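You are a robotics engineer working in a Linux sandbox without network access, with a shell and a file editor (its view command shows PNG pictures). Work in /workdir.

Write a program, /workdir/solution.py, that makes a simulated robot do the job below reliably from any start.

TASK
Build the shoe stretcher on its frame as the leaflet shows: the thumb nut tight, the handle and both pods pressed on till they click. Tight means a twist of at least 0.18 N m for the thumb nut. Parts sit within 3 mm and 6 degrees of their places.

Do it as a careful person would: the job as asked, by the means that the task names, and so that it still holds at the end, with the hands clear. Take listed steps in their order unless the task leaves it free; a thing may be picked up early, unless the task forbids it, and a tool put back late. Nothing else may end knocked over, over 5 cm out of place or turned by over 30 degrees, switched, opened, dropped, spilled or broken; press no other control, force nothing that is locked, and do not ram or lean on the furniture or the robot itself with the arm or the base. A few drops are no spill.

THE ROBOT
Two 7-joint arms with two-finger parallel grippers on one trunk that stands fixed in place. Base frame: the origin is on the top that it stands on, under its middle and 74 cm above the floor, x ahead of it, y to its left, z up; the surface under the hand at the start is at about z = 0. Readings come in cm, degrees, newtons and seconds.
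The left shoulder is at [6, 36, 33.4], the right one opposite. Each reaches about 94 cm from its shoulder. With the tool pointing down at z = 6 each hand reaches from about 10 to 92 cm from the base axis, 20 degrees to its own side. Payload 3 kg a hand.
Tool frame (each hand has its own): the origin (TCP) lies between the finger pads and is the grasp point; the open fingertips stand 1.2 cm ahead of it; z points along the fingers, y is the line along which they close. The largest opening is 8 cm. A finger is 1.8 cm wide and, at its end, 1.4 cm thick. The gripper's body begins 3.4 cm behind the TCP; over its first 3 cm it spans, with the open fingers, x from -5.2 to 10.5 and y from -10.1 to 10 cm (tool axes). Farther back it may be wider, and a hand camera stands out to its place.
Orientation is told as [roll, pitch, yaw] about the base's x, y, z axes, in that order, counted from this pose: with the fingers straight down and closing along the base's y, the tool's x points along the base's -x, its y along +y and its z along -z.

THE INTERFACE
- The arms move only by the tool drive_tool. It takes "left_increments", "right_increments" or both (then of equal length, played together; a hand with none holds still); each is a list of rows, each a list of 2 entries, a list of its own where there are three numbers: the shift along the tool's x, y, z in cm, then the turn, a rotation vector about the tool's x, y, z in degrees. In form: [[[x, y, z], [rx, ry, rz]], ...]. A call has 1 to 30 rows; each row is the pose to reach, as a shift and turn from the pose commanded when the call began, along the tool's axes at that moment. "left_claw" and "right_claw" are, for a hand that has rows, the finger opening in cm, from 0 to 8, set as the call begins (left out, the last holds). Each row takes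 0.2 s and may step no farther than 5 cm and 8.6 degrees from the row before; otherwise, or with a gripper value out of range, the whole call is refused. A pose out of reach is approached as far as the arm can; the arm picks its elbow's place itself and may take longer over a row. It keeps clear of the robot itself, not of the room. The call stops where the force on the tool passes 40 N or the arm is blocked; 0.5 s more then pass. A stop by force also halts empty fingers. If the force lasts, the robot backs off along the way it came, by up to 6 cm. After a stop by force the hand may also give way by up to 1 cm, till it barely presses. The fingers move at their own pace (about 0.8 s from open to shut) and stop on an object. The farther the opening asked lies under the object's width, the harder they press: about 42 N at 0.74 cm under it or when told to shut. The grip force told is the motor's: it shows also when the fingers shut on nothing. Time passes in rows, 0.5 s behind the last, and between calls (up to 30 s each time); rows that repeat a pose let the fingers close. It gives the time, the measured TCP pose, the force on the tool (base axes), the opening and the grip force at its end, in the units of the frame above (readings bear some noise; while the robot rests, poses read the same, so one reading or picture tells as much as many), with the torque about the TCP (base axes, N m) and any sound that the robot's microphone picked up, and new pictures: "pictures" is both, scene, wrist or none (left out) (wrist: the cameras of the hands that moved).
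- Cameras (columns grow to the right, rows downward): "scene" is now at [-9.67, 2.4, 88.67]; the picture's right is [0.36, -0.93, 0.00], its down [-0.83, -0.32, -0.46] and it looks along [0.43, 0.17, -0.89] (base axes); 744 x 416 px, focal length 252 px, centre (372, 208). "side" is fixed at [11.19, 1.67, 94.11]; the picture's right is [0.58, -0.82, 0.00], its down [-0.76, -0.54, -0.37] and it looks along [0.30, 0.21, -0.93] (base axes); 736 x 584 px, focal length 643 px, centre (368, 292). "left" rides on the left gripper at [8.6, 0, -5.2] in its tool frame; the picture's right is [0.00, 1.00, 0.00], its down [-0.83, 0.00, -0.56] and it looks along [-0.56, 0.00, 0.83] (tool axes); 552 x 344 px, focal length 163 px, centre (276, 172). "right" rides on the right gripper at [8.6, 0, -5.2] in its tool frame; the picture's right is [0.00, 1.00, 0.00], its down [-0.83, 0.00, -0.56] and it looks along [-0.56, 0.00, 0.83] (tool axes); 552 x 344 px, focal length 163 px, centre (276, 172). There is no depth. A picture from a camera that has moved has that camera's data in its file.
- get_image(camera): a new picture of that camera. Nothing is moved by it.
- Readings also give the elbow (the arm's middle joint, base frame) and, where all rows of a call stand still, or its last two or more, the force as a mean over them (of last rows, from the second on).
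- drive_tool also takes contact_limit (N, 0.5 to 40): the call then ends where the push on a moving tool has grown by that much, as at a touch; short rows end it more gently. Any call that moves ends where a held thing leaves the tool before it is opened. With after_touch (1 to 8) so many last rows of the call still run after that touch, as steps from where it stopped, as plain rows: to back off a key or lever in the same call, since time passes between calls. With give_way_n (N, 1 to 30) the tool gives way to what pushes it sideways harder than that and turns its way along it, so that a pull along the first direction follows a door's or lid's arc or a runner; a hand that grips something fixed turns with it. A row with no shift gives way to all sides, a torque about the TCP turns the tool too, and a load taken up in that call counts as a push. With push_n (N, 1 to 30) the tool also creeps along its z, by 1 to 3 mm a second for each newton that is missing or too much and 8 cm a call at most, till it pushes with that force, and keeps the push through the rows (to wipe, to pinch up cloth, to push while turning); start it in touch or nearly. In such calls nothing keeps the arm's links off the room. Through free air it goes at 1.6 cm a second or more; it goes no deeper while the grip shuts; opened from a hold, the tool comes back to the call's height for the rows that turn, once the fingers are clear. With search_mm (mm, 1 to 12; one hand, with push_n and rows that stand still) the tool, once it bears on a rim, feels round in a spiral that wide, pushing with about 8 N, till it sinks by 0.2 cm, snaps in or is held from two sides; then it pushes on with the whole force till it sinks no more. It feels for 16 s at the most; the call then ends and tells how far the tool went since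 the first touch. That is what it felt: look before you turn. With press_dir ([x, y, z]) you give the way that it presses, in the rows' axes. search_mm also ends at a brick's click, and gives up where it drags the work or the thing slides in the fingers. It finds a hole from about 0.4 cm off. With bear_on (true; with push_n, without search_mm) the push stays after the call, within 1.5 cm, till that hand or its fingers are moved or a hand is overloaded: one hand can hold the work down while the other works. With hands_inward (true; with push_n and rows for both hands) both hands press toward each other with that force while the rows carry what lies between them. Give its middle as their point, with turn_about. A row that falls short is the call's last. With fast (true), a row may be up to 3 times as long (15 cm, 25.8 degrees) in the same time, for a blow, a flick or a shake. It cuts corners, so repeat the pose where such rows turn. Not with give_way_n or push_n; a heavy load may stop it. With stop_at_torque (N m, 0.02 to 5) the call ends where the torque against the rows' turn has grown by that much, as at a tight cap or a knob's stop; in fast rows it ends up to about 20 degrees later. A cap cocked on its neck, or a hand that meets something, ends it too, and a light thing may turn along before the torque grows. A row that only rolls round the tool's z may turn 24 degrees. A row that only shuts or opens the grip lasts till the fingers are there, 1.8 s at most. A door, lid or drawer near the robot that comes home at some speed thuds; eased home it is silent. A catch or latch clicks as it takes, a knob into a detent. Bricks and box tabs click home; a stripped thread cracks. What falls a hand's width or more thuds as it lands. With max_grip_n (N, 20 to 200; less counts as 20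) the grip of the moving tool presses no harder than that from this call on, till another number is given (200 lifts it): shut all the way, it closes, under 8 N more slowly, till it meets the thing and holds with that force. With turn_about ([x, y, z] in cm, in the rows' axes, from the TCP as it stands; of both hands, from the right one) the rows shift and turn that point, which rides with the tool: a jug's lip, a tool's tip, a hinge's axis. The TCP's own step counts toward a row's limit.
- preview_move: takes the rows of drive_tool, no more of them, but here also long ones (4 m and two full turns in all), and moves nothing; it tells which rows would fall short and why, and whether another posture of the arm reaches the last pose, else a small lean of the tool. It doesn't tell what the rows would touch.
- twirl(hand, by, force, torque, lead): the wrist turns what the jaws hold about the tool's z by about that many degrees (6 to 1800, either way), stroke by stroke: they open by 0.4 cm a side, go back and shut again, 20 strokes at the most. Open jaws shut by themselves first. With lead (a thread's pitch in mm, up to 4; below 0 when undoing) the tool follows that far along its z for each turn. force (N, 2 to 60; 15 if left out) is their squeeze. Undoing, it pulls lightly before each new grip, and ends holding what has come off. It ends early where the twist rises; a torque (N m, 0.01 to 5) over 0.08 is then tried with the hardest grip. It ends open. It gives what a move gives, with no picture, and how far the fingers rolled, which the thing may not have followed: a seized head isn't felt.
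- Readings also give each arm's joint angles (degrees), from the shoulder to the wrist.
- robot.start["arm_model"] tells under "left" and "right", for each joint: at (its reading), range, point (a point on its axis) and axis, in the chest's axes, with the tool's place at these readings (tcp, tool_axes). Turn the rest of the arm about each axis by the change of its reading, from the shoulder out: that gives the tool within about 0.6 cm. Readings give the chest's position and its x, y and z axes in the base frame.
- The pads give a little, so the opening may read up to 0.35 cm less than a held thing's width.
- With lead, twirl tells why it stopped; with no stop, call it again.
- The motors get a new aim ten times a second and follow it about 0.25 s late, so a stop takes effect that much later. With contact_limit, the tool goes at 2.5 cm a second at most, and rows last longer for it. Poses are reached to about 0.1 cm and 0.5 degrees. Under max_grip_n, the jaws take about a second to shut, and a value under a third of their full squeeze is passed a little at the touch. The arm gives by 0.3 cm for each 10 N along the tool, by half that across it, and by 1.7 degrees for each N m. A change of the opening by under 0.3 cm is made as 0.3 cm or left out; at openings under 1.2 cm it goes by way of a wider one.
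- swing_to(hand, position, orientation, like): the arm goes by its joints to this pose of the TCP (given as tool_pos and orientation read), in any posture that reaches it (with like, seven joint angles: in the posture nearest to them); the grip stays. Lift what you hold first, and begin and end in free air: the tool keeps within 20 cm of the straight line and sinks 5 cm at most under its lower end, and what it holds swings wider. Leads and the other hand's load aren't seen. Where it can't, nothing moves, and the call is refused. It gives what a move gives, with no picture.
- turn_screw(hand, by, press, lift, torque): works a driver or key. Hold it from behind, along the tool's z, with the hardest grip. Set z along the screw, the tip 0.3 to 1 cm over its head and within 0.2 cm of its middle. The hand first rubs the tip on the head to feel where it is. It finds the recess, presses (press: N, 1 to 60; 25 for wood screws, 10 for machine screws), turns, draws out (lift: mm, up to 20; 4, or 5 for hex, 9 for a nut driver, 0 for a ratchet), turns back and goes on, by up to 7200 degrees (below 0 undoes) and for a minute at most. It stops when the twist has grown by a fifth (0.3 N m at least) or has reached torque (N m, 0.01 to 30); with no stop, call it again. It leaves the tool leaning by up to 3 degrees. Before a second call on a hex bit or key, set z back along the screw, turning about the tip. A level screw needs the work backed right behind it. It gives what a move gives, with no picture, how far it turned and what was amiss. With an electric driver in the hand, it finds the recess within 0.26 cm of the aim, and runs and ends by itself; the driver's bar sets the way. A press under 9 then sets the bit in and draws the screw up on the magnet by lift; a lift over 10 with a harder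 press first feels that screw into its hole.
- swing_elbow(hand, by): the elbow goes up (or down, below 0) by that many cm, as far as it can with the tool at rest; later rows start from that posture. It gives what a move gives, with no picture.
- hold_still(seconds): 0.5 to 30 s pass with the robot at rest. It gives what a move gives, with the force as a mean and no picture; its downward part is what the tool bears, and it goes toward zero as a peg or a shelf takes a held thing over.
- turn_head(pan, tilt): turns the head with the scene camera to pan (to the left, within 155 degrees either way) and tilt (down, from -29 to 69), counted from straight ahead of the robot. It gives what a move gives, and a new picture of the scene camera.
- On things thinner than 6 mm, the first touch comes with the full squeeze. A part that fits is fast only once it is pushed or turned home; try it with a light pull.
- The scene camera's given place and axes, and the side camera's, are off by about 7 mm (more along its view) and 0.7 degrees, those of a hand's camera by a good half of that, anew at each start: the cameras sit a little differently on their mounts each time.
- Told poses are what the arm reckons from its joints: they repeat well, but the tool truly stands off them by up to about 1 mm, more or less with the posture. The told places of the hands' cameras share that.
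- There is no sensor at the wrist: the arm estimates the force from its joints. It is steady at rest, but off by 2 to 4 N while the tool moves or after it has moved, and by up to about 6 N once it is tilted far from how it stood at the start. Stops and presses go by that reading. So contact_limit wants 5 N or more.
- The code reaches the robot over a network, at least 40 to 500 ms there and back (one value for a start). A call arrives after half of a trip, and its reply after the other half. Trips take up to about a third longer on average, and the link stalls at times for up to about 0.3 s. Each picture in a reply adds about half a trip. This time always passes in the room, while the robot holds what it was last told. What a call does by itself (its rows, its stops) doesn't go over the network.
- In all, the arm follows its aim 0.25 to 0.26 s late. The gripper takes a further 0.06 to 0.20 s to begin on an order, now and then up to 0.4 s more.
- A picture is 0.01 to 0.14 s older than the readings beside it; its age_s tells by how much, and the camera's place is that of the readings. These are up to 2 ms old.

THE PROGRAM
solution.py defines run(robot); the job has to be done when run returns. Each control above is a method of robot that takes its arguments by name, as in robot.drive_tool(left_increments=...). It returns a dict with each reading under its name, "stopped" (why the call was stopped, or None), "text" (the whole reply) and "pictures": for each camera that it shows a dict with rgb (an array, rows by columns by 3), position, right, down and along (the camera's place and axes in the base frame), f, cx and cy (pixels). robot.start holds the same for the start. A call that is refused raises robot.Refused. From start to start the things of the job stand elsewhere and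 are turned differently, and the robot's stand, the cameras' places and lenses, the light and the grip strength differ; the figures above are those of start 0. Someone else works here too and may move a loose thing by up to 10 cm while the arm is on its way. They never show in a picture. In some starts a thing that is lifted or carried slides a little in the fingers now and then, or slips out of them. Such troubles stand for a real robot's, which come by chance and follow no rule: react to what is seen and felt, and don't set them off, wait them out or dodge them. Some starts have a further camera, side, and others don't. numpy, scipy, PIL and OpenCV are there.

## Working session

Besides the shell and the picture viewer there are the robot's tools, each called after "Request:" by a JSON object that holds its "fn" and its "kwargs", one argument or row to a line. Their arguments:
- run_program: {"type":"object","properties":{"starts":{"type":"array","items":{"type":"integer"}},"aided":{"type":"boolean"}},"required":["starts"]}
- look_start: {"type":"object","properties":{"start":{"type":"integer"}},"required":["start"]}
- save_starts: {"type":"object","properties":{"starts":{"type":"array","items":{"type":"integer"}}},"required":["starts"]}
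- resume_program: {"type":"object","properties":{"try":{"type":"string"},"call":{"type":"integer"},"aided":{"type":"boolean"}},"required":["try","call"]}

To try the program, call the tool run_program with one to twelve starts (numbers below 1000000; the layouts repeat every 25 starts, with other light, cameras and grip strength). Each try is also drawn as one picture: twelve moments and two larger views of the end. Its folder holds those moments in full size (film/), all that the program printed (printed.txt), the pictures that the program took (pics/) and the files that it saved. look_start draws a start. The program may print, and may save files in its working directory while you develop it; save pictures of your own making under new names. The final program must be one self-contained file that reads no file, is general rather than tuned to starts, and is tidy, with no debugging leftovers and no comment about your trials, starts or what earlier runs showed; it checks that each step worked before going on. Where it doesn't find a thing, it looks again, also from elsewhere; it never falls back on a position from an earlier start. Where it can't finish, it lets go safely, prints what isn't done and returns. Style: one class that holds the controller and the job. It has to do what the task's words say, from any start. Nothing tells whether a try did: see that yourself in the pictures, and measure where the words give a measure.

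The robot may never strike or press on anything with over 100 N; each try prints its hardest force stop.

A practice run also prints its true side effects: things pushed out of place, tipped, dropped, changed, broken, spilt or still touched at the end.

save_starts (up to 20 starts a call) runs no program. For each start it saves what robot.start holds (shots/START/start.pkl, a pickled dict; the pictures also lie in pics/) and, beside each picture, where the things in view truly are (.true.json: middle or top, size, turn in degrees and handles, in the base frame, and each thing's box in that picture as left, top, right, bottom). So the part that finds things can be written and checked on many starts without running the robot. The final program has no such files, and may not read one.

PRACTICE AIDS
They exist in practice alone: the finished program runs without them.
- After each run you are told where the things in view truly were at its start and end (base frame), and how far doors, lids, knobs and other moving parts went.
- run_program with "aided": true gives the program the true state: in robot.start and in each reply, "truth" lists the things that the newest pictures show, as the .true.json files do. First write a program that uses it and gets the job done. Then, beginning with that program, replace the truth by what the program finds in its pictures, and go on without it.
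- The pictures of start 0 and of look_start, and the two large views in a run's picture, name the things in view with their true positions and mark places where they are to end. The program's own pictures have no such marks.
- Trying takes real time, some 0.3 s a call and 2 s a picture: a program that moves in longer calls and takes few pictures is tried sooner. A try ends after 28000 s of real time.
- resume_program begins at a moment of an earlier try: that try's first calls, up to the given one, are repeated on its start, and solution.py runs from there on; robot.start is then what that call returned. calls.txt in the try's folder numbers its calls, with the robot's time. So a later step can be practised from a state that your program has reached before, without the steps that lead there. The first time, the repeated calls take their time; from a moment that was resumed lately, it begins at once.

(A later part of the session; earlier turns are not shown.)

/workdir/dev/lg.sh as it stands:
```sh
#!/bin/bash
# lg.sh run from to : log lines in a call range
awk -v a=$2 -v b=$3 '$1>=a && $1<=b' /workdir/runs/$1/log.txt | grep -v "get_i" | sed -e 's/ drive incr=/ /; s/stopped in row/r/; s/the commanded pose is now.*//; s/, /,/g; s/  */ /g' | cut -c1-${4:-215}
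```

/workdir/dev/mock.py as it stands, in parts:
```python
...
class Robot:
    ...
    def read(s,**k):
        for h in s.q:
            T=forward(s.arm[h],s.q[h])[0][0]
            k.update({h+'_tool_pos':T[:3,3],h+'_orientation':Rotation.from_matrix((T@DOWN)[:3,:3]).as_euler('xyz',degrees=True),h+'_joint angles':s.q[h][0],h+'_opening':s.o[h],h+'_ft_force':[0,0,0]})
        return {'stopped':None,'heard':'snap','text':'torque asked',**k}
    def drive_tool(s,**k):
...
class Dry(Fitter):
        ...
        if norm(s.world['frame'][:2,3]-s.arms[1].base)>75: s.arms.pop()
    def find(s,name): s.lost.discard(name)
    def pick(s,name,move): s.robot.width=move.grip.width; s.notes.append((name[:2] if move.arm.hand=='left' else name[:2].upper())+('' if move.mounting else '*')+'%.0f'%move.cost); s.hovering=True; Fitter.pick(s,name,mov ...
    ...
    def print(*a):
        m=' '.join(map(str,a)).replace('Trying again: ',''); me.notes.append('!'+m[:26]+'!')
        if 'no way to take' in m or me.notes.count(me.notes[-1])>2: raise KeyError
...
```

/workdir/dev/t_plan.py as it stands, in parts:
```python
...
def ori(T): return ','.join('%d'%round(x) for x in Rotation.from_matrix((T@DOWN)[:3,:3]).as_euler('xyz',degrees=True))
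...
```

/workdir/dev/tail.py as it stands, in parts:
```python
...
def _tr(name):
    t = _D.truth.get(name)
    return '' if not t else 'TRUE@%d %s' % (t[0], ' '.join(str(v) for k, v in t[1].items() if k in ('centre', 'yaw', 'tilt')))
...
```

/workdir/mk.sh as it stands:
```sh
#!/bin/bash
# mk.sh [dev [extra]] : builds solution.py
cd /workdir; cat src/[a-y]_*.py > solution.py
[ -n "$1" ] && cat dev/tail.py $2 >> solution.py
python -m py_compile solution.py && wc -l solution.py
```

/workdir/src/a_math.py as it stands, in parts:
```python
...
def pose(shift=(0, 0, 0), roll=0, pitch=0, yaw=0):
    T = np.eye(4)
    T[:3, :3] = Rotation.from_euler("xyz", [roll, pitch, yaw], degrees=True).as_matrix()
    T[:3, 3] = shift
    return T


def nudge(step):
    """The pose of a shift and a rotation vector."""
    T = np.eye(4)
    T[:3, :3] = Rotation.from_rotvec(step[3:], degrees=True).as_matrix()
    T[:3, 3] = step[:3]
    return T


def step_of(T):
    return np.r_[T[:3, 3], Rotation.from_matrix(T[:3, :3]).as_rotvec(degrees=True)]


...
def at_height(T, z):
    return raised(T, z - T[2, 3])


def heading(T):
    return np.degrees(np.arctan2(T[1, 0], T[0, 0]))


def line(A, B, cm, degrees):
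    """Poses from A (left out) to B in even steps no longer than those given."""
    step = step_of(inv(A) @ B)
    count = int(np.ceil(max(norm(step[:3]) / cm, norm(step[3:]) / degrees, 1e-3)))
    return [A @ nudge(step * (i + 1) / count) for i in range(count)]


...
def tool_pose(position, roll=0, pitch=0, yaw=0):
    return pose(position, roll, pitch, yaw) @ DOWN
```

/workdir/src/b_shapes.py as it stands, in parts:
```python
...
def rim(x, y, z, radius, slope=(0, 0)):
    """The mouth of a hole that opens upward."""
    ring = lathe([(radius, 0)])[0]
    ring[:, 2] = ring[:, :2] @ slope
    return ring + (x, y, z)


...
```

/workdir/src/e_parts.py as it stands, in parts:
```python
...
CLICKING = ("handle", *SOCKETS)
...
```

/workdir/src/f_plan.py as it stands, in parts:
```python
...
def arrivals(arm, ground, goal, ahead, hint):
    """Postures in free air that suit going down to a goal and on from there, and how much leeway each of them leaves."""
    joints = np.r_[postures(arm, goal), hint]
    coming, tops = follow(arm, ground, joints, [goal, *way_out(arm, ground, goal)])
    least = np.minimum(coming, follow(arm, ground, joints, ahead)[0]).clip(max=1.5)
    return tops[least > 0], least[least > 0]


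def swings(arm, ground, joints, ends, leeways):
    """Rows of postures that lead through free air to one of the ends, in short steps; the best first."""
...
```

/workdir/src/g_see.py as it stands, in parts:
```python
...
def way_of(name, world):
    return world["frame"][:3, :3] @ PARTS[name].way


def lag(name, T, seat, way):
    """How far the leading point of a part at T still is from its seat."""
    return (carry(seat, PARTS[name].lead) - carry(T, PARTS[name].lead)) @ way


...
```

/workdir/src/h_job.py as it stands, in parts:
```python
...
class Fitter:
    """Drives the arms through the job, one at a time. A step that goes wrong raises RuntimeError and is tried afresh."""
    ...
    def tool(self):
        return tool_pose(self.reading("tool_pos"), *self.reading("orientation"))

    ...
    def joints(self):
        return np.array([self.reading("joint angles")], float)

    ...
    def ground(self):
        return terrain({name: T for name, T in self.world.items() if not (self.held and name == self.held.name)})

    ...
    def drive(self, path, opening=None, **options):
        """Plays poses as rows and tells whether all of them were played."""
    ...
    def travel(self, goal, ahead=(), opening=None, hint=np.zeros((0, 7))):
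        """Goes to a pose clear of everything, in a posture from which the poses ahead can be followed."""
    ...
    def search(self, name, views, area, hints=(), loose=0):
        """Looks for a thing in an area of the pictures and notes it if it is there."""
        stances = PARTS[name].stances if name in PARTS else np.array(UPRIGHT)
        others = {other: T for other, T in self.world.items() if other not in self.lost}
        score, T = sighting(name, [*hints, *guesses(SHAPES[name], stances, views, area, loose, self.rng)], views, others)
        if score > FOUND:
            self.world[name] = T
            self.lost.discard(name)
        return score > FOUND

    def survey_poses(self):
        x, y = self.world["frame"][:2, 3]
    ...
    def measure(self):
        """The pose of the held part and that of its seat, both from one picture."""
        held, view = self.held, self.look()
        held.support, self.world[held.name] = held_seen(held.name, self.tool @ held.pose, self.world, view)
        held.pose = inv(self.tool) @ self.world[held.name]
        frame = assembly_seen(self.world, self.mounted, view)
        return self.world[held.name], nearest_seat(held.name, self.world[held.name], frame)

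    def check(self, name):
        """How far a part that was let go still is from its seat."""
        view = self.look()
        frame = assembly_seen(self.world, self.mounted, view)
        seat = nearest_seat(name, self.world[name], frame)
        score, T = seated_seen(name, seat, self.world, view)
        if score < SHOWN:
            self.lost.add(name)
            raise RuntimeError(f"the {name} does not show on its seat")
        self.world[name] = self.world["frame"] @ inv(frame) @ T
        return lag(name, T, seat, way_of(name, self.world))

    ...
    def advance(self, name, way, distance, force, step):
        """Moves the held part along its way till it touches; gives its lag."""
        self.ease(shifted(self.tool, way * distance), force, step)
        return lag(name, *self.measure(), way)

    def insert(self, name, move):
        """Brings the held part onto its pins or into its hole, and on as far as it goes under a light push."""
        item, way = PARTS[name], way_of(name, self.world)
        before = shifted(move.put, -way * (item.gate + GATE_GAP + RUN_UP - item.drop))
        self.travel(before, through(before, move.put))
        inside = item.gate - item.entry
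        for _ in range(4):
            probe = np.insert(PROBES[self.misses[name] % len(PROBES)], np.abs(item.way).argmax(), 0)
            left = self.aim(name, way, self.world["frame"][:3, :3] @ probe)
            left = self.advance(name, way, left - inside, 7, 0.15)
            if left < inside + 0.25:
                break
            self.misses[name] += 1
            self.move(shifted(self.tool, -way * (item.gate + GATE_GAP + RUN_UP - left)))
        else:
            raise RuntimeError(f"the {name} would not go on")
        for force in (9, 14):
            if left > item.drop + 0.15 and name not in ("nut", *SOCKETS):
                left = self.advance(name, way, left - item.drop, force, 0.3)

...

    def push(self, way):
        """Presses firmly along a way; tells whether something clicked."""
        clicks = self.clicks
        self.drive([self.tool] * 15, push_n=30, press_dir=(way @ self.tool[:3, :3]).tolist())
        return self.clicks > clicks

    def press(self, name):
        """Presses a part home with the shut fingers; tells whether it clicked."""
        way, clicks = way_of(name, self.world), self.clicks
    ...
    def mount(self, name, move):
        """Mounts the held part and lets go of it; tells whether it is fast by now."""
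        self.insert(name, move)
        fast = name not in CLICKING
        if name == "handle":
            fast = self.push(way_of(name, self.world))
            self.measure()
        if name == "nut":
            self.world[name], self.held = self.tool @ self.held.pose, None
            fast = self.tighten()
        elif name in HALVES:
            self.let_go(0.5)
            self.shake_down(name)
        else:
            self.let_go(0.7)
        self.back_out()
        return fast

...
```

```bash
cd /workdir && cat > dev/ms.sh <<'EOF'
#!/bin/bash
# ms.sh run from to [width]: measurements and contacts only
/workdir/dev/lg.sh $1 $2 $3 300 | sed -e 's/ q [-0-9 ]*//; s/STOP r \([0-9]*\) ([a-z ]*):/STOP\1/; s/the force on the tool changed by as much as was asked.*//; s/TRUE@[0-9]*/T/; s/\[ /[/g; s/ \]/]/g; s/\b0\././g' | awk '/MEAS|SEAT|SEE|PLAN|cont|push|heard|twirl|STOP|claw=.0? |!!/' | cut -c1-${4:-165}
EOF
chmod +x dev/ms.sh; dev/ms.sh 028_start5 208 245 | cut -d' ' -f1,3- ; dev/ms.sh 028_start2 255 270 | cut -d' ' -f1,3-
```

```text
211 MEAS wheel s0.73 slid [.02 -.01 -.08 -.18 -1.16 -.02] miss [.05 -4.1 -.09] [-1. . .] fr [.04 .03 -.01] c [36.56 26.22 3.87] T [36.5,26.2,3.8] -167.0 90
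213 MEAS wheel s0.76 slid [.05 -.01 -.1 -.35 -1.57 .04] miss [. -3.58 .09] [-1.5 . .1] fr [.07 -.02 .05] c [36.64 25.65 3.75] T [36.6,25.7,3.7] -162.0 90
215 MEAS wheel s0.75 slid [.07 -.01 -.11 -.53 -1.56 .35] miss [. -3.57 -.06] [.2 . .5] fr [.06 .02 .04] c [36.63 25.68 3.89] T [36.6,25.7,3.8] 101.0 92
216 . L 8 cont=7 > [36.64,24.63,4.24] [.2,1.8,89.8] F [-.9,.9,-1.3] o 3.67
217 MEAS wheel s0.77 slid [.06 -.01 -.11 -.75 -1.75 .59] miss [-.03 -2.46 -.1] [.2 -. .8] fr [.05 .02 -.04] c [36.65 24.57 3.85] T [36.6,24.6,3.8] 101.0 92
218 . L 9 cont=9 > [36.63,22.14,4.28] [.2,1.8,89.8] F [.8,2.4,-2.0] o 3.67
219 MEAS wheel s0.64 slid [.07 -.02 -.12 -.99 -2.05 .72] miss [.02 -.02 -.09] [-.2 . .5] fr [.08 -.03 .03] c [36.64 22.07 3.9] T [36.6,22.1,3.8] 102.0 92
222 SEAT wheel s0.88 off [.01 . -.01] [.7 . .1] T [36.6,22.2,3.7] 2.0 90
222 PLAN handle left mount c5.6 take [28.79 33.88 3.68] 0,45,89 put [36.57 26.11 4.89] 0,45,90 w2.3 n18 2.4s
224 SEE handle 2.55 [28.83 33.31 2.58] hd -92 up [. -. 1.] 1 T [28.8,33.3,2.6] 111.0 92
226 . L 9 cont=10 > [28.84,33.93,3.74] [.4,45.1,88.2] F [-.7,1.4,-.6] o 3.67
227 . L 1 claw=.0 > [28.83,33.95,3.68] [.4,45.1,88.2] F [-.3,1.8,-.9] o 2.32
231 MEAS handle s0.92 slid [.03 -.01 .03 .53 -1.78 .13] miss [-.06 -2.27 .11] [-1.8 . -.6] fr [.11 .12 .08] c [36.72 27.89 3.83] T [36.6,27.8,3.9] 116.0 92
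233 MEAS handle s0.89 slid [.02 -.01 .04 .48 -2.13 .17] miss [.01 -1.79 .07] [-.6 . -.1] fr [.09 .09 .05] c [36.65 27.38 3.8] T [36.6,27.4,3.9] 103.0 94
234 . L 8 cont=7 > [36.63,27.49,4.96] [-.4,46.3,89.5] F [-.2,3.2,.4] o 2.32STOP8 
235 MEAS handle s0.82 slid [.01 -. -.07 -.04 3.63 .44] miss [.03 -1.42 -.38] [4.9 -. .4] fr [.07 -.07 -.] c [36.64 26.83 3.97] T [36.6,26.8,3.9] 106.0 93
237 MEAS handle s0.90 slid [.01 -. -.07 -.08 3.63 .42] miss [.07 -2.33 -.37] [5.5 -. .4] fr [.07 -.05 .01] c [36.6 27.76 3.95] T [36.6,27.7,3.9] 98.0 94
239 MEAS handle s0.88 slid [.01 -. -.08 -.03 3.45 .26] miss [.02 -1.82 .04] [-.1 . .2] fr [.08 -.1 -.02] c [36.65 27.23 3.74] T [36.6,27.2,3.7] -108.0 88
240 . L 8 cont=7 > [36.69,27.23,4.86] [.1,41.5,89.9] F [-1.0,3.1,-1.4] o 2.32STOP6 
241 MEAS handle s0.87 slid [.01 -. -.08 -.06 3.42 .26] miss [-.01 -1.27 -.04] [-.1 . .2] fr [.09 -.1 -.02] c [36.69 26.66 3.82] T [36.6,26.7,3.8] -109.0 88
243 MEAS handle s0.88 slid [.01 -. -.09 . 3.74 .09] miss [-.02 -2.33 .] [.2 -. .] fr [.1 -.03 .04] c [36.7 27.8 3.81] T [36.6,27.8,3.7] -109.0 88
245 MEAS handle s0.88 slid [.01 -. -.08 -.08 3.79 .17] miss [-.17 -1.8 -.04] [.2 -. .2] fr [.09 -.12 -.01] c [36.84 27.18 3.81] T [36.8,27.2,3.7] -109.0 88
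255 MEAS handle s0.83 slid [.05 .05 .03 -.22 -2.25 -.53] miss [-.05 -2.38 -.1] [2.3 -. -.6] fr [. -. -.] c [36.55 27.88 3.79] T [36.5,27.8,3.8] 179.0 91
257 MEAS handle s0.89 slid [.07 .04 . -.16 -2.23 -.49] miss [-.05 -1.77 -.01] [-.1 . .] fr [. -. .] c [36.57 27.27 3.8] T [36.4,27.1,3.7] -178.0 89
258 . L 8 cont=7 > [36.46,27.25,4.67] [.2,2.1,-90.5] F [-.3,-1.0,1.4] o 2.33STOP7 
259 MEAS handle s0.89 slid [.08 .05 -.01 -.16 -1.98 -.58] miss [. -1.22 -.07] [-.2 -. -.1] fr [. . -.] c [36.51 26.72 3.86] T [36.5,26.6,3.8] -179.0 89
261 MEAS handle s0.85 slid [.1 .05 -.02 -.18 -1.8 -.51] miss [.03 -2.4 -.06] [-.5 -. .] fr [. -. .] c [36.49 27.9 3.87] T [36.4,27.7,3.8] -178.0 89
263 MEAS handle s0.86 slid [.11 .05 -.04 -.15 -1.62 -.46] miss [-.01 -1.75 .05] [-.6 . .] fr [. -. -.] c [36.53 27.26 3.76] T [36.5,27.1,3.7] -178.0 89
264 . L 8 cont=7 > [36.48,27.41,4.54] [.2,2.2,-90.5] F [-.5,1.7,.9] o 2.33STOP6 
265 MEAS handle s0.87 slid [.11 .05 -.04 -.1 -1.45 -.5] miss [-.02 -1.42 .06] [-.8 -. .] fr [. -. -.] c [36.54 26.92 3.76] T [36.5,26.7,3.7] -179.0 89
267 MEAS handle s0.85 slid [.13 .06 -.05 -.09 -1.28 -.41] miss [-.03 -2.42 .07] [-1. -. -.] fr [. . -.] c [36.55 27.93 3.76] T [36.5,27.7,3.7] -178.0 89
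269 MEAS handle s0.88 slid [.13 .06 -.06 -.05 -1.2 -.46] miss [-.13 -1.68 -.05] [-1.1 . .] fr [. -. .] c [36.65 27.19 3.88] T [36.6,27.0,3.8] -178.0 89
270 . L 7 cont=7 > [36.61,27.25,4.67] [.2,2.2,-90.5] F [-.8,.3,1.2] o 2.33STOP5 
```

```bash
cd /workdir && cat /tmp/m0.txt /tmp/m1.txt | sort -n | cut -c1-200 | grep '!' ; cat /tmp/m0.txt /tmp/m1.txt | wc -l; cat > dev/x_search.py <<'EOF'
def _main(robot):
    s = robot.start; h = 'left'
    T = tool_pose(s[h + '_tool_pos'], *s[h + '_orientation']); way = np.array([0, -1., 0])
    z = [[[0, 0, 0], [0, 0, 0]]]
    r = robot.drive_tool(left_increments=z * 10, push_n=15, search_mm=3, press_dir=(way @ T[:3, :3]).tolist(), pictures='wrist')
    _bi.print([l for l in r['text'].split('\n') if not l.startswith(('left_', 'right_', 'chest', 'head'))][:6], r['left_tool_pos'], s['left_tool_pos'], r['left_ft_force'], _tr('handle'))
EOF
./mk.sh dev dev/x_search.py; sed -n '234,236p' runs/028_start5/calls.txt | cut -c1-100
```

```text
0 bl*11 le5 ri0 SP*8 sp0 he0 yo7 !there is no way to take th! | calls 82 swings 9 short 0 142s
3 !there is no way to take th! | calls 2 swings 0 short 0 115s
6 le0 ri2 sp*15 !no way to a pose was found! SP*16 !no way to a pose was found! SP*16 !no way to a pose was found! | calls 52 swings 2 short 20 53s
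7 le1 ri0 SP*7 sp1 !no way to a pose was found! SP0 !no way to a pose was found! SP0 !no way to a pose was found! | calls 62 swings 9 short 0 57s
9 wh*10 le0 ri0 SP3 HE*6 he1 yo2 nu0 wh0 ha4 wh3 !no way to a pose was found! wh3 !no way to a pose was found! wh3 !no way to a pose was found! | calls 125 swings 10 short 0 37s
14 le*6 le0 !there is no way to take th! | calls 23 swings 0 short 0 82s
18 !there is no way to take th! | calls 2 swings 0 short 0 17s
23 WH*8 !there is no way to take th! | calls 14 swings 4 short 0 28s
24 wh*8 !there is no way to take th! | calls 12 swings 0 short 0 16s
25
1646 solution.py
234 637.1 s drive_tool
235 637.4 s get_image
236 639.1 s drive_tool
```

Request:
{"fn": "resume_program", "kwargs": {
  "try": "028_start5",
  "call": 233,
  "aided": true
}}

```text
start 5: the program ran to its end; ended at 639 s after 1 calls; force stops 0; side effects: st handle is still touched; picture: runs/029_start5/film.png
truly, at the start (base frame, cm): left toe half middle [48.7, -7.5, 2.2], turned -88.0 degrees; right toe half middle [15.6, 1.5, 2.2], turned -119.0 degrees; heel block middle [43.3, 42.3, 2.2], turned -8.0 degrees; cone spindle middle [28.3, 19.6, 2.6], turned 89.0 degrees; knurled wheel middle [45.4, 27.7, 3.4], turned 85.0 degrees; yoke plate middle [44.9, 21.3, 1.8], turned -94.0 degrees; thumb nut middle [45.4, 34.7, 0.7], turned 178.0 degrees; stretcher handle middle [28.7, 33.3, 2.6], turned 89.0 degrees; white bunion pod middle [50.4, 14.3, 0.8], turned 58.0 degrees; blue bunion pod middle [36.3, 31.7, 0.8], turned 5.0 degrees; leaflet middle [64.6, 12.0, 13.3], turned -90.0 degrees; green strap middle [43.5, 56.5, 0.4]; green strap end middle [33.7, 56.6, 0.6], turned -90.0 degrees; stretcher frame middle [36.5, 9.8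, 4.0], turned -90.0 degrees; green strap end middle [53.3, 56.6, 0.6], turned -90.0 degrees; red strap middle [43.5, 62.6, 0.4]
truly, at the end (base frame, cm): left toe half middle [38.7, 3.3, 3.6], turned -90.0 degrees; right toe half middle [34.2, 3.3, 3.6], turned -91.0 degrees; heel block middle [36.5, 16.9, 3.6], turned -91.0 degrees; cone spindle middle [36.6, 16.0, 3.8], turned 0.0 degrees; knurled wheel middle [36.6, 22.0, 3.7], turned 0.0 degrees; yoke plate middle [36.5, 6.6, 5.9], turned -91.0 degrees; thumb nut middle [36.5, 5.5, 6.8], turned 158.0 degrees; stretcher handle middle [36.6, 25.3, 3.8], turned 171.0 degrees; white bunion pod middle [50.4, 14.3, 0.8], turned 58.0 degrees; blue bunion pod middle [36.3, 31.7, 0.8], turned 5.0 degrees; spindle rest middle [28.5, 23.1, 1.2], turned -91.0 degrees; fittings board middle [44.7, 17.7, 1.0], turned -94.0 degrees; stretcher frame middle [36.5, 9.7, 4.0], turned -90.0 degrees; leaflet middle [64.6, 12.0, 13.3], turned -90.0 degrees; green strap middle [43.5, 56.5, 0.4]; wooden caul middle [46.2, -43.0, 1.8], turned -90.0 degrees
['clock: 638.5', "left joints allow a turn about the tool's z of: [220.0, -100.0]", 'the left tool went since the first touch: [0.08, -1.56, -0.05]', 'heard: snap', 'stopped in row 10 (left hand): it sank and bears again, or is held from two sides; the commanded pose is now the measured one'] [36.68, 25.93, 4.86] [36.63, 28.02, 4.93] [-0.8, 2.5, -2.2] TRUE@1 [36.6, 25.3, 3.8] 172.0 90
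```

```bash
cd /workdir && python - <<'EOF'
s=open('src/h_job.py').read()
s=s.replace('''            left = self.advance(name, way, left - inside, 7, 0.15)
            if left < inside + 0.25:''','''            if name == "handle":
                self.push(way, 18, search_mm=3)
                left = lag(name, *self.measure(), way)
            else:
                left = self.advance(name, way, left - inside, 7, 0.15)
            if inside + 0.25 < left < item.gate - 0.12:
                left = self.advance(name, way, left - inside, 13, 0.15)
            if left < inside + 0.25:''')
s=s.replace('''    def push(self, way):
        """Presses firmly along a way; tells whether something clicked."""
        clicks = self.clicks
        self.drive([self.tool] * 15, push_n=30, press_dir=(way @ self.tool[:3, :3]).tolist())
        return self.clicks > clicks
''','''    def push(self, way, force=30, **options):
        self.drive([self.tool] * 15, push_n=force, press_dir=(way @ self.tool[:3, :3]).tolist(), **options)
''')
s=s.replace('''        self.insert(name, move)
        fast = name not in CLICKING
        if name == "handle":
            fast = self.push(way_of(name, self.world))
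            self.measure()
''','''        clicks = self.clicks
        self.insert(name, move)
        if name == "handle" and self.clicks == clicks:
            self.push(way_of(name, self.world))
        fast = name not in CLICKING or self.clicks > clicks
''')
s=s.replace('''        self.world[name] = self.world["frame"] @ inv(frame) @ T
        return''','''        self.world[name] = T
        level = at_height(pose(frame[:3, 3], yaw=heading(frame)), 0)
        motion = line(self.world["frame"], level, 1e3, 1e3)[0] @ inv(self.world["frame"])
        self.world.update({other: motion @ self.world[other] for other in ("frame", *self.mounted)})
        return''').replace('line(self.world["frame"], level, 1e3, 1e3)[0] @ inv(self.world["frame"])','self.world["frame"] @ nudge(step_of(inv(self.world["frame"]) @ level) / 2) @ inv(self.world["frame"])')
s=s.replace('"""How far a part that was let go still is from its seat."""','"""How far a part that was let go still is from its seat. The frame has play in its tray, so its pose is kept up."""')
open('src/h_job.py','w').write(s)
EOF
dev/ms.sh 028_start1 172 220 150| cut -d' ' -f1,3- ; echo;  dev/ms.sh 028_start2 96 105 | cut -d' ' -f1,3- ;echo;  dev/ms.sh 028_start2 174 192 | cut -d' ' -f1,3-
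```

```text
172 MEAS nut s0.35 slid [-.31 .01 .57 -.35 7.18 -.45] miss [-8.37 16.69 4.54] [.2 6.7 -.] fr [.03 .01 -.03] c [44.82 -6.07 2.22] T [44.9,-6.1,3.1]
174 . L 4 cont=8 > [44.78,-5.95,2.19] [-.7,7.8,179.7] F [.2,-.1,-.7] o 2.34
176 PLAN nut left mount c0.0 take [44.5 -6. 1.5] 0,0,-165 put [36.51 10.61 7.6] 0,0,-165 w2.4 n19 .4s
178 SEE nut 1.20 [44.31 -6.04 .7] hd -40 up [-1. -. .] 1 T [44.6,-6.1,1.0] 104.0 42
178 !! Trying again: the nut is no longer where it was seen.
183 SEE nut 1.71 [44.44 -6.02 .7] hd 28 up [-1. -. -.] 2 T [44.6,-6.1,1.0] 104.0 42
183 PLAN nut left mount c0.0 take [44.44 -6.02 1.5] 0,0,16 put [36.51 10.61 7.6] 0,0,15 w2.4 n19 .4s
186 SEE nut 2.00 [44.67 -5.91 .7] hd 35 up [-1. -. -.] 1 T [44.6,-6.1,1.0] 104.0 42
188 . L 9 cont=10 > [44.62,-5.87,1.51] [.0,.3,18.8] F [-.3,1.1,.5] o 3.6
189 . L 1 claw=.0 > [44.62,-5.87,1.5] [.0,.2,18.8] F [-.4,1.1,.5] o 2.55
193 MEAS nut s0.31 slid [-.07 .05 .08 .23 .4 .32] miss [.04 -.11 -1.64] [.6 -.2 -.] fr [.13 . -.03] c [36.6 10.73 8.41] T [36.5,10.7,8.7] 123.0 46
195 MEAS nut s0.30 slid [-.08 .05 .09 .36 .87 .35] miss [.07 .06 -1.18] [.8 -.7 -.] fr [.15 . .01] c [36.6 10.56 7.99] T [36.5,10.5,8.3] 123.0 46
197 MEAS nut s0.30 slid [-.09 .04 .09 .43 1.51 .36] miss [.01 -.05 -1.1] [1. -1.3 -.] fr [.12 .02 -.01] c [36.63 10.69 7.89] T [36.5,10.6,8.2] 123
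199 MEAS nut s0.30 slid [-.1 .04 .1 .51 1.57 .35] miss [-.04 .02 -1.13] [-.1 -. .] fr [.11 .02 -.02] c [36.66 10.6 7.92] T [36.6,10.5,8.2] 123.0 4
200 . L 4 cont=7 > [36.63,10.52,8.43] [.5,-1.6,14.9] F [-2.7,1.5,3.9] o 2.34
201 MEAS nut s0.32 slid [-.11 .04 .11 .52 1.61 .36] miss [-.08 .02 -.76] [-. . -.] fr [.14 . -.03] c [36.73 10.59 7.53] T [36.6,10.5,7.9] 123.0 47
202 . L twirl by=720 forc=20 torq=.3 lead=1.0 > [36.55,10.47,8.17] [1.0,.8,-95.0] F [-.5,1.0,.2] o .0STOP the grip shut on nothing {'fingers rolle
204 . L twirl by=720 forc=20 torq=.3 lead=1.0 > [36.51,10.57,8.17] [.1,.3,-95.0] F [-.8,.6,1.3] o .0STOP the jaws are shut,and hold nothing {'fing
206 . L twirl by=720 forc=20 torq=.3 lead=1.0 > [36.51,10.58,8.17] [-.3,.0,-95.0] F [-1.2,.6,1.1] o .0STOP the jaws are shut,and hold nothing {'fi
208 . L twirl by=720 forc=20 torq=.3 lead=1.0 > [36.53,10.66,8.18] [.0,-.4,-95.0] F [-1.6,.5,1.0] o .0STOP the jaws are shut,and hold nothing {'fi
210 . L twirl by=720 forc=20 torq=.3 lead=1.0 > [36.53,10.65,8.18] [.1,.3,-95.0] F [-1.5,.3,.9] o .0STOP the jaws are shut,and hold nothing {'fing
212 . L twirl by=720 forc=20 torq=.3 lead=1.0 > [36.48,10.6,8.18] [.1,-.3,-94.9] F [-1.4,1.3,.4] o .0STOP the jaws are shut,and hold nothing {'fin
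214 . L twirl by=720 forc=20 torq=.3 lead=1.0 > [36.47,10.6,8.15] [-.2,.2,-94.9] F [-1.4,1.0,-.1] o .0STOP the jaws are shut,and hold nothing {'fi
216 . L twirl by=720 forc=20 torq=.3 lead=1.0 > [36.52,10.62,8.19] [.1,-.3,-94.9] F [-1.0,.9,.3] o .0STOP the jaws are shut,and hold nothing {'fin
219 SEAT nut s0.23 off [. -.01 1.14] [. .1 .] T [36.6,5.8,5.1] 151.0 165
219 !! Trying again: the nut does not show on its seat.
220 SEAT nut s0.24 off [-.01 -.01 .67] [.3 -.2 .] T [36.6,5.8,5.1] 151.0 165

100 SEE spindle 1.58 [24.16 20.11 2.65] hd -92 up [-. . 1.] 1 T [24.2,21.3,2.6] 28.0 90
102 . R 9 cont=10 > [24.15,19.57,3.24] [.3,-.1,-92.4] F [-.3,.8,2.5] o 2.5
103 . R 1 claw=.0 > [24.14,19.56,3.25] [.3,-.1,-92.4] F [-.1,1.0,2.5] o 1.51
105 !! Trying again: the spindle did not come between the fingers.

176 SEAT yoke s0.74 off [.02 .01 .04] [-.3 -.3 .] T [36.5,6.5,6.0] -90.0 0
176 PLAN nut left mount c3.1 take [28.92 1.74 1.5] 0,0,38 put [36.52 5.6 7.61] 0,0,45 w2.4 n16 .9s
178 SEE nut 2.52 [28.9 1.79 .7] hd 31 up [-1. -. .] 1 T [28.9,1.8,.7] -125.0 0
180 . L 9 cont=10 > [28.93,1.87,1.51] [.0,.0,38.8] F [-.7,-.2,-.3] o 3.55
181 . L 1 claw=.0 > [28.92,1.88,1.52] [-.1,.0,38.8] F [-.8,.4,-.6] o 2.35
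184 . L 5 > [29.19,1.99,6.63] [-.1,.0,39.3] F [-.4,.9,-.4] o .0STOP1 the held thing left the tool; 
184 !! Trying again: the nut slipped out of the fingers.
189 SEE nut 2.51 [28.24 2.17 .7] hd -12 up [-1. . .] 2 T [28.2,2.2,.7] -132.0 0
189 PLAN nut left mount c1.1 take [28.24 2.17 1.5] 0,0,171 put [36.52 5.6 7.61] 0,0,165 w2.4 n16 .5s
191 SEE nut 2.55 [28.22 2.13 .7] hd 173 up [-1. -. -.] 1 T [28.2,2.2,.7] -132.0 0
```

```bash
cd /workdir
cd dev; export OMP_NUM_THREADS=1; python - <<'EOF'
s=open('mock.py').read()
s=s.replace("    def find(s,name)","""    def travel(s,goal,ahead=(),*a,**k):
        try: Fitter.travel(s,goal,ahead,*a,**k)
        except RuntimeError:
            if len(sys.argv)>2:
                g=s.ground(); tops,least=arrivals(s.arm,g,goal,ahead,a[1] if len(a)>1 else s.joints)
                builtins.print('FAIL',sys._getframe(1).f_code.co_name,s.arm.hand,'held',bool(s.held),s.joints.round(),s.tool[:3,3],'->',goal[:3,3],ori(goal),'tops',tops[:2].round().tolist(),least[:2],'swings',len(list(islice(swings(s.arm,g,s.joints[0],tops,least),3))),'short',s.robot.short)
            raise
    def find(s,name)""",1)
open('mock.py','w').write(s)
EOF
(timeout 280 python mock.py "[7,9]" v > /tmp/m0.txt 2>&1 &); timeout 280 python mock.py "[6]" v; sleep 45; cat /tmp/m0.txt | uniq | cut -c1-330
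```

```text
FAIL put_down left held True [[-72. -24. 123. 172.  -9.  35.  -6.]] [23.28 32.32  3.8 ] -> [24.44 13.75  4.17] 0,43,0 tops [[-20.0, -4.0, 57.0, 134.0, 27.0, 85.0, 25.0], [-42.0, -10.0, 79.0, 133.0, 31.0, 88.0, 21.0]] [1.5 1.5] swings 0 short 4
FAIL put_down left held True [[-72. -24. 123. 172.  -9.  35.  -6.]] [23.28 32.32  3.8 ] -> [23.28 32.32  5.8 ] 21,43,-52 tops [[-79.0, 14.0, 110.0, 138.0, -44.0, 88.0, -6.0], [-88.0, 10.0, 119.0, 139.0, -42.0, 86.0, -9.0]] [0.29 0.11] swings 0 short 8
FAIL park left held True [[-72. -24. 123. 172.  -9.  35.  -6.]] [23.28 32.32  3.8 ] -> [26.36 69.92 36.22] 0,0,-1 tops [[-124.0, -51.0, 52.0, 140.0, 39.0, 80.0, -93.0], [-114.0, -43.0, 46.0, 141.0, 31.0, 74.0, -86.0]] [1.5 1.5] swings 0 short 14
FAIL park left held True [[-72. -24. 123. 172.  -9.  35.  -6.]] [23.28 32.32  3.8 ] -> [26.36 69.92 36.22] 0,0,-1 tops [[-124.0, -51.0, 52.0, 140.0, 39.0, 80.0, -93.0], [-114.0, -43.0, 46.0, 141.0, 31.0, 74.0, -86.0]] [1.5 1.5] swings 0 short 20
6 le0 ri2 sp*15 !no way to a pose was found! SP*16 !no way to a pose was found! SP*16 !no way to a pose was found! | calls 52 swings 2 short 20 35s
FAIL insert left held True [[ 16. -37.  52. 155.  36.  53. -21.]] [21.15  1.16 25.  ] -> [36.5  25.73  7.17] 0,0,-90 tops [[-32.0, -35.0, 52.0, 154.0, 34.0, 55.0, -97.0], [-27.0, -32.0, 47.0, 154.0, 29.0, 53.0, -93.0]] [1.08 0.88] swings 0 short 0
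FAIL put_down left held True [[ 16. -37.  52. 155.  36.  53. -21.]] [21.15  1.16 25.  ] -> [20.76  2.05  3.39] 0,-2,-60 tops [[-62.0, 37.0, 127.0, 155.0, -37.0, 54.0, 35.0], [-65.0, 35.0, 130.0, 155.0, -35.0, 52.0, 33.0]] [1.5 1.5] swings 0 short 0
FAIL park left held True [[ 16. -37.  52. 155.  36.  53. -21.]] [21.15  1.16 25.  ] -> [26.36 69.92 36.22] 0,0,-1 tops [[-124.0, -51.0, 52.0, 140.0, 39.0, 80.0, -93.0], [-114.0, -43.0, 46.0, 141.0, 31.0, 74.0, -86.0]] [1.5 1.5] swings 0 short 0
7 le1 ri0 SP*7 sp1 !no way to a pose was found! SP0 !no way to a pose was found! SP0 !no way to a pose was found! | calls 62 swings 9 short 0 45s
9 wh*10 le0 ri0 SP3 HE*6 he1 yo2 nu0 wh0 ha4 !the handle would not go on! ha5 !the handle would not go on! ha6 !the handle would not go on! | calls 176 swings 10 short 0 34s
```

```bash
cd /workdir && ls && wc -l src/* && cat mk.sh
```

```text
__pycache__
dev
mk.sh
pics
runs
shots
solution.py
src
start0
t_truth.py
   86 src/a_math.py
  171 src/b_shapes.py
   73 src/c_arm.py
  297 src/d_vision.py
   89 src/e_parts.py
  266 src/f_plan.py
  118 src/g_see.py
  489 src/h_job.py
 1589 total
#!/bin/bash
# mk.sh [dev [extra]] : builds solution.py
cd /workdir; cat src/[a-y]_*.py > solution.py
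[ -n "$1" ] && cat dev/tail.py $2 >> solution.py
python -m py_compile solution.py && wc -l solution.py
```

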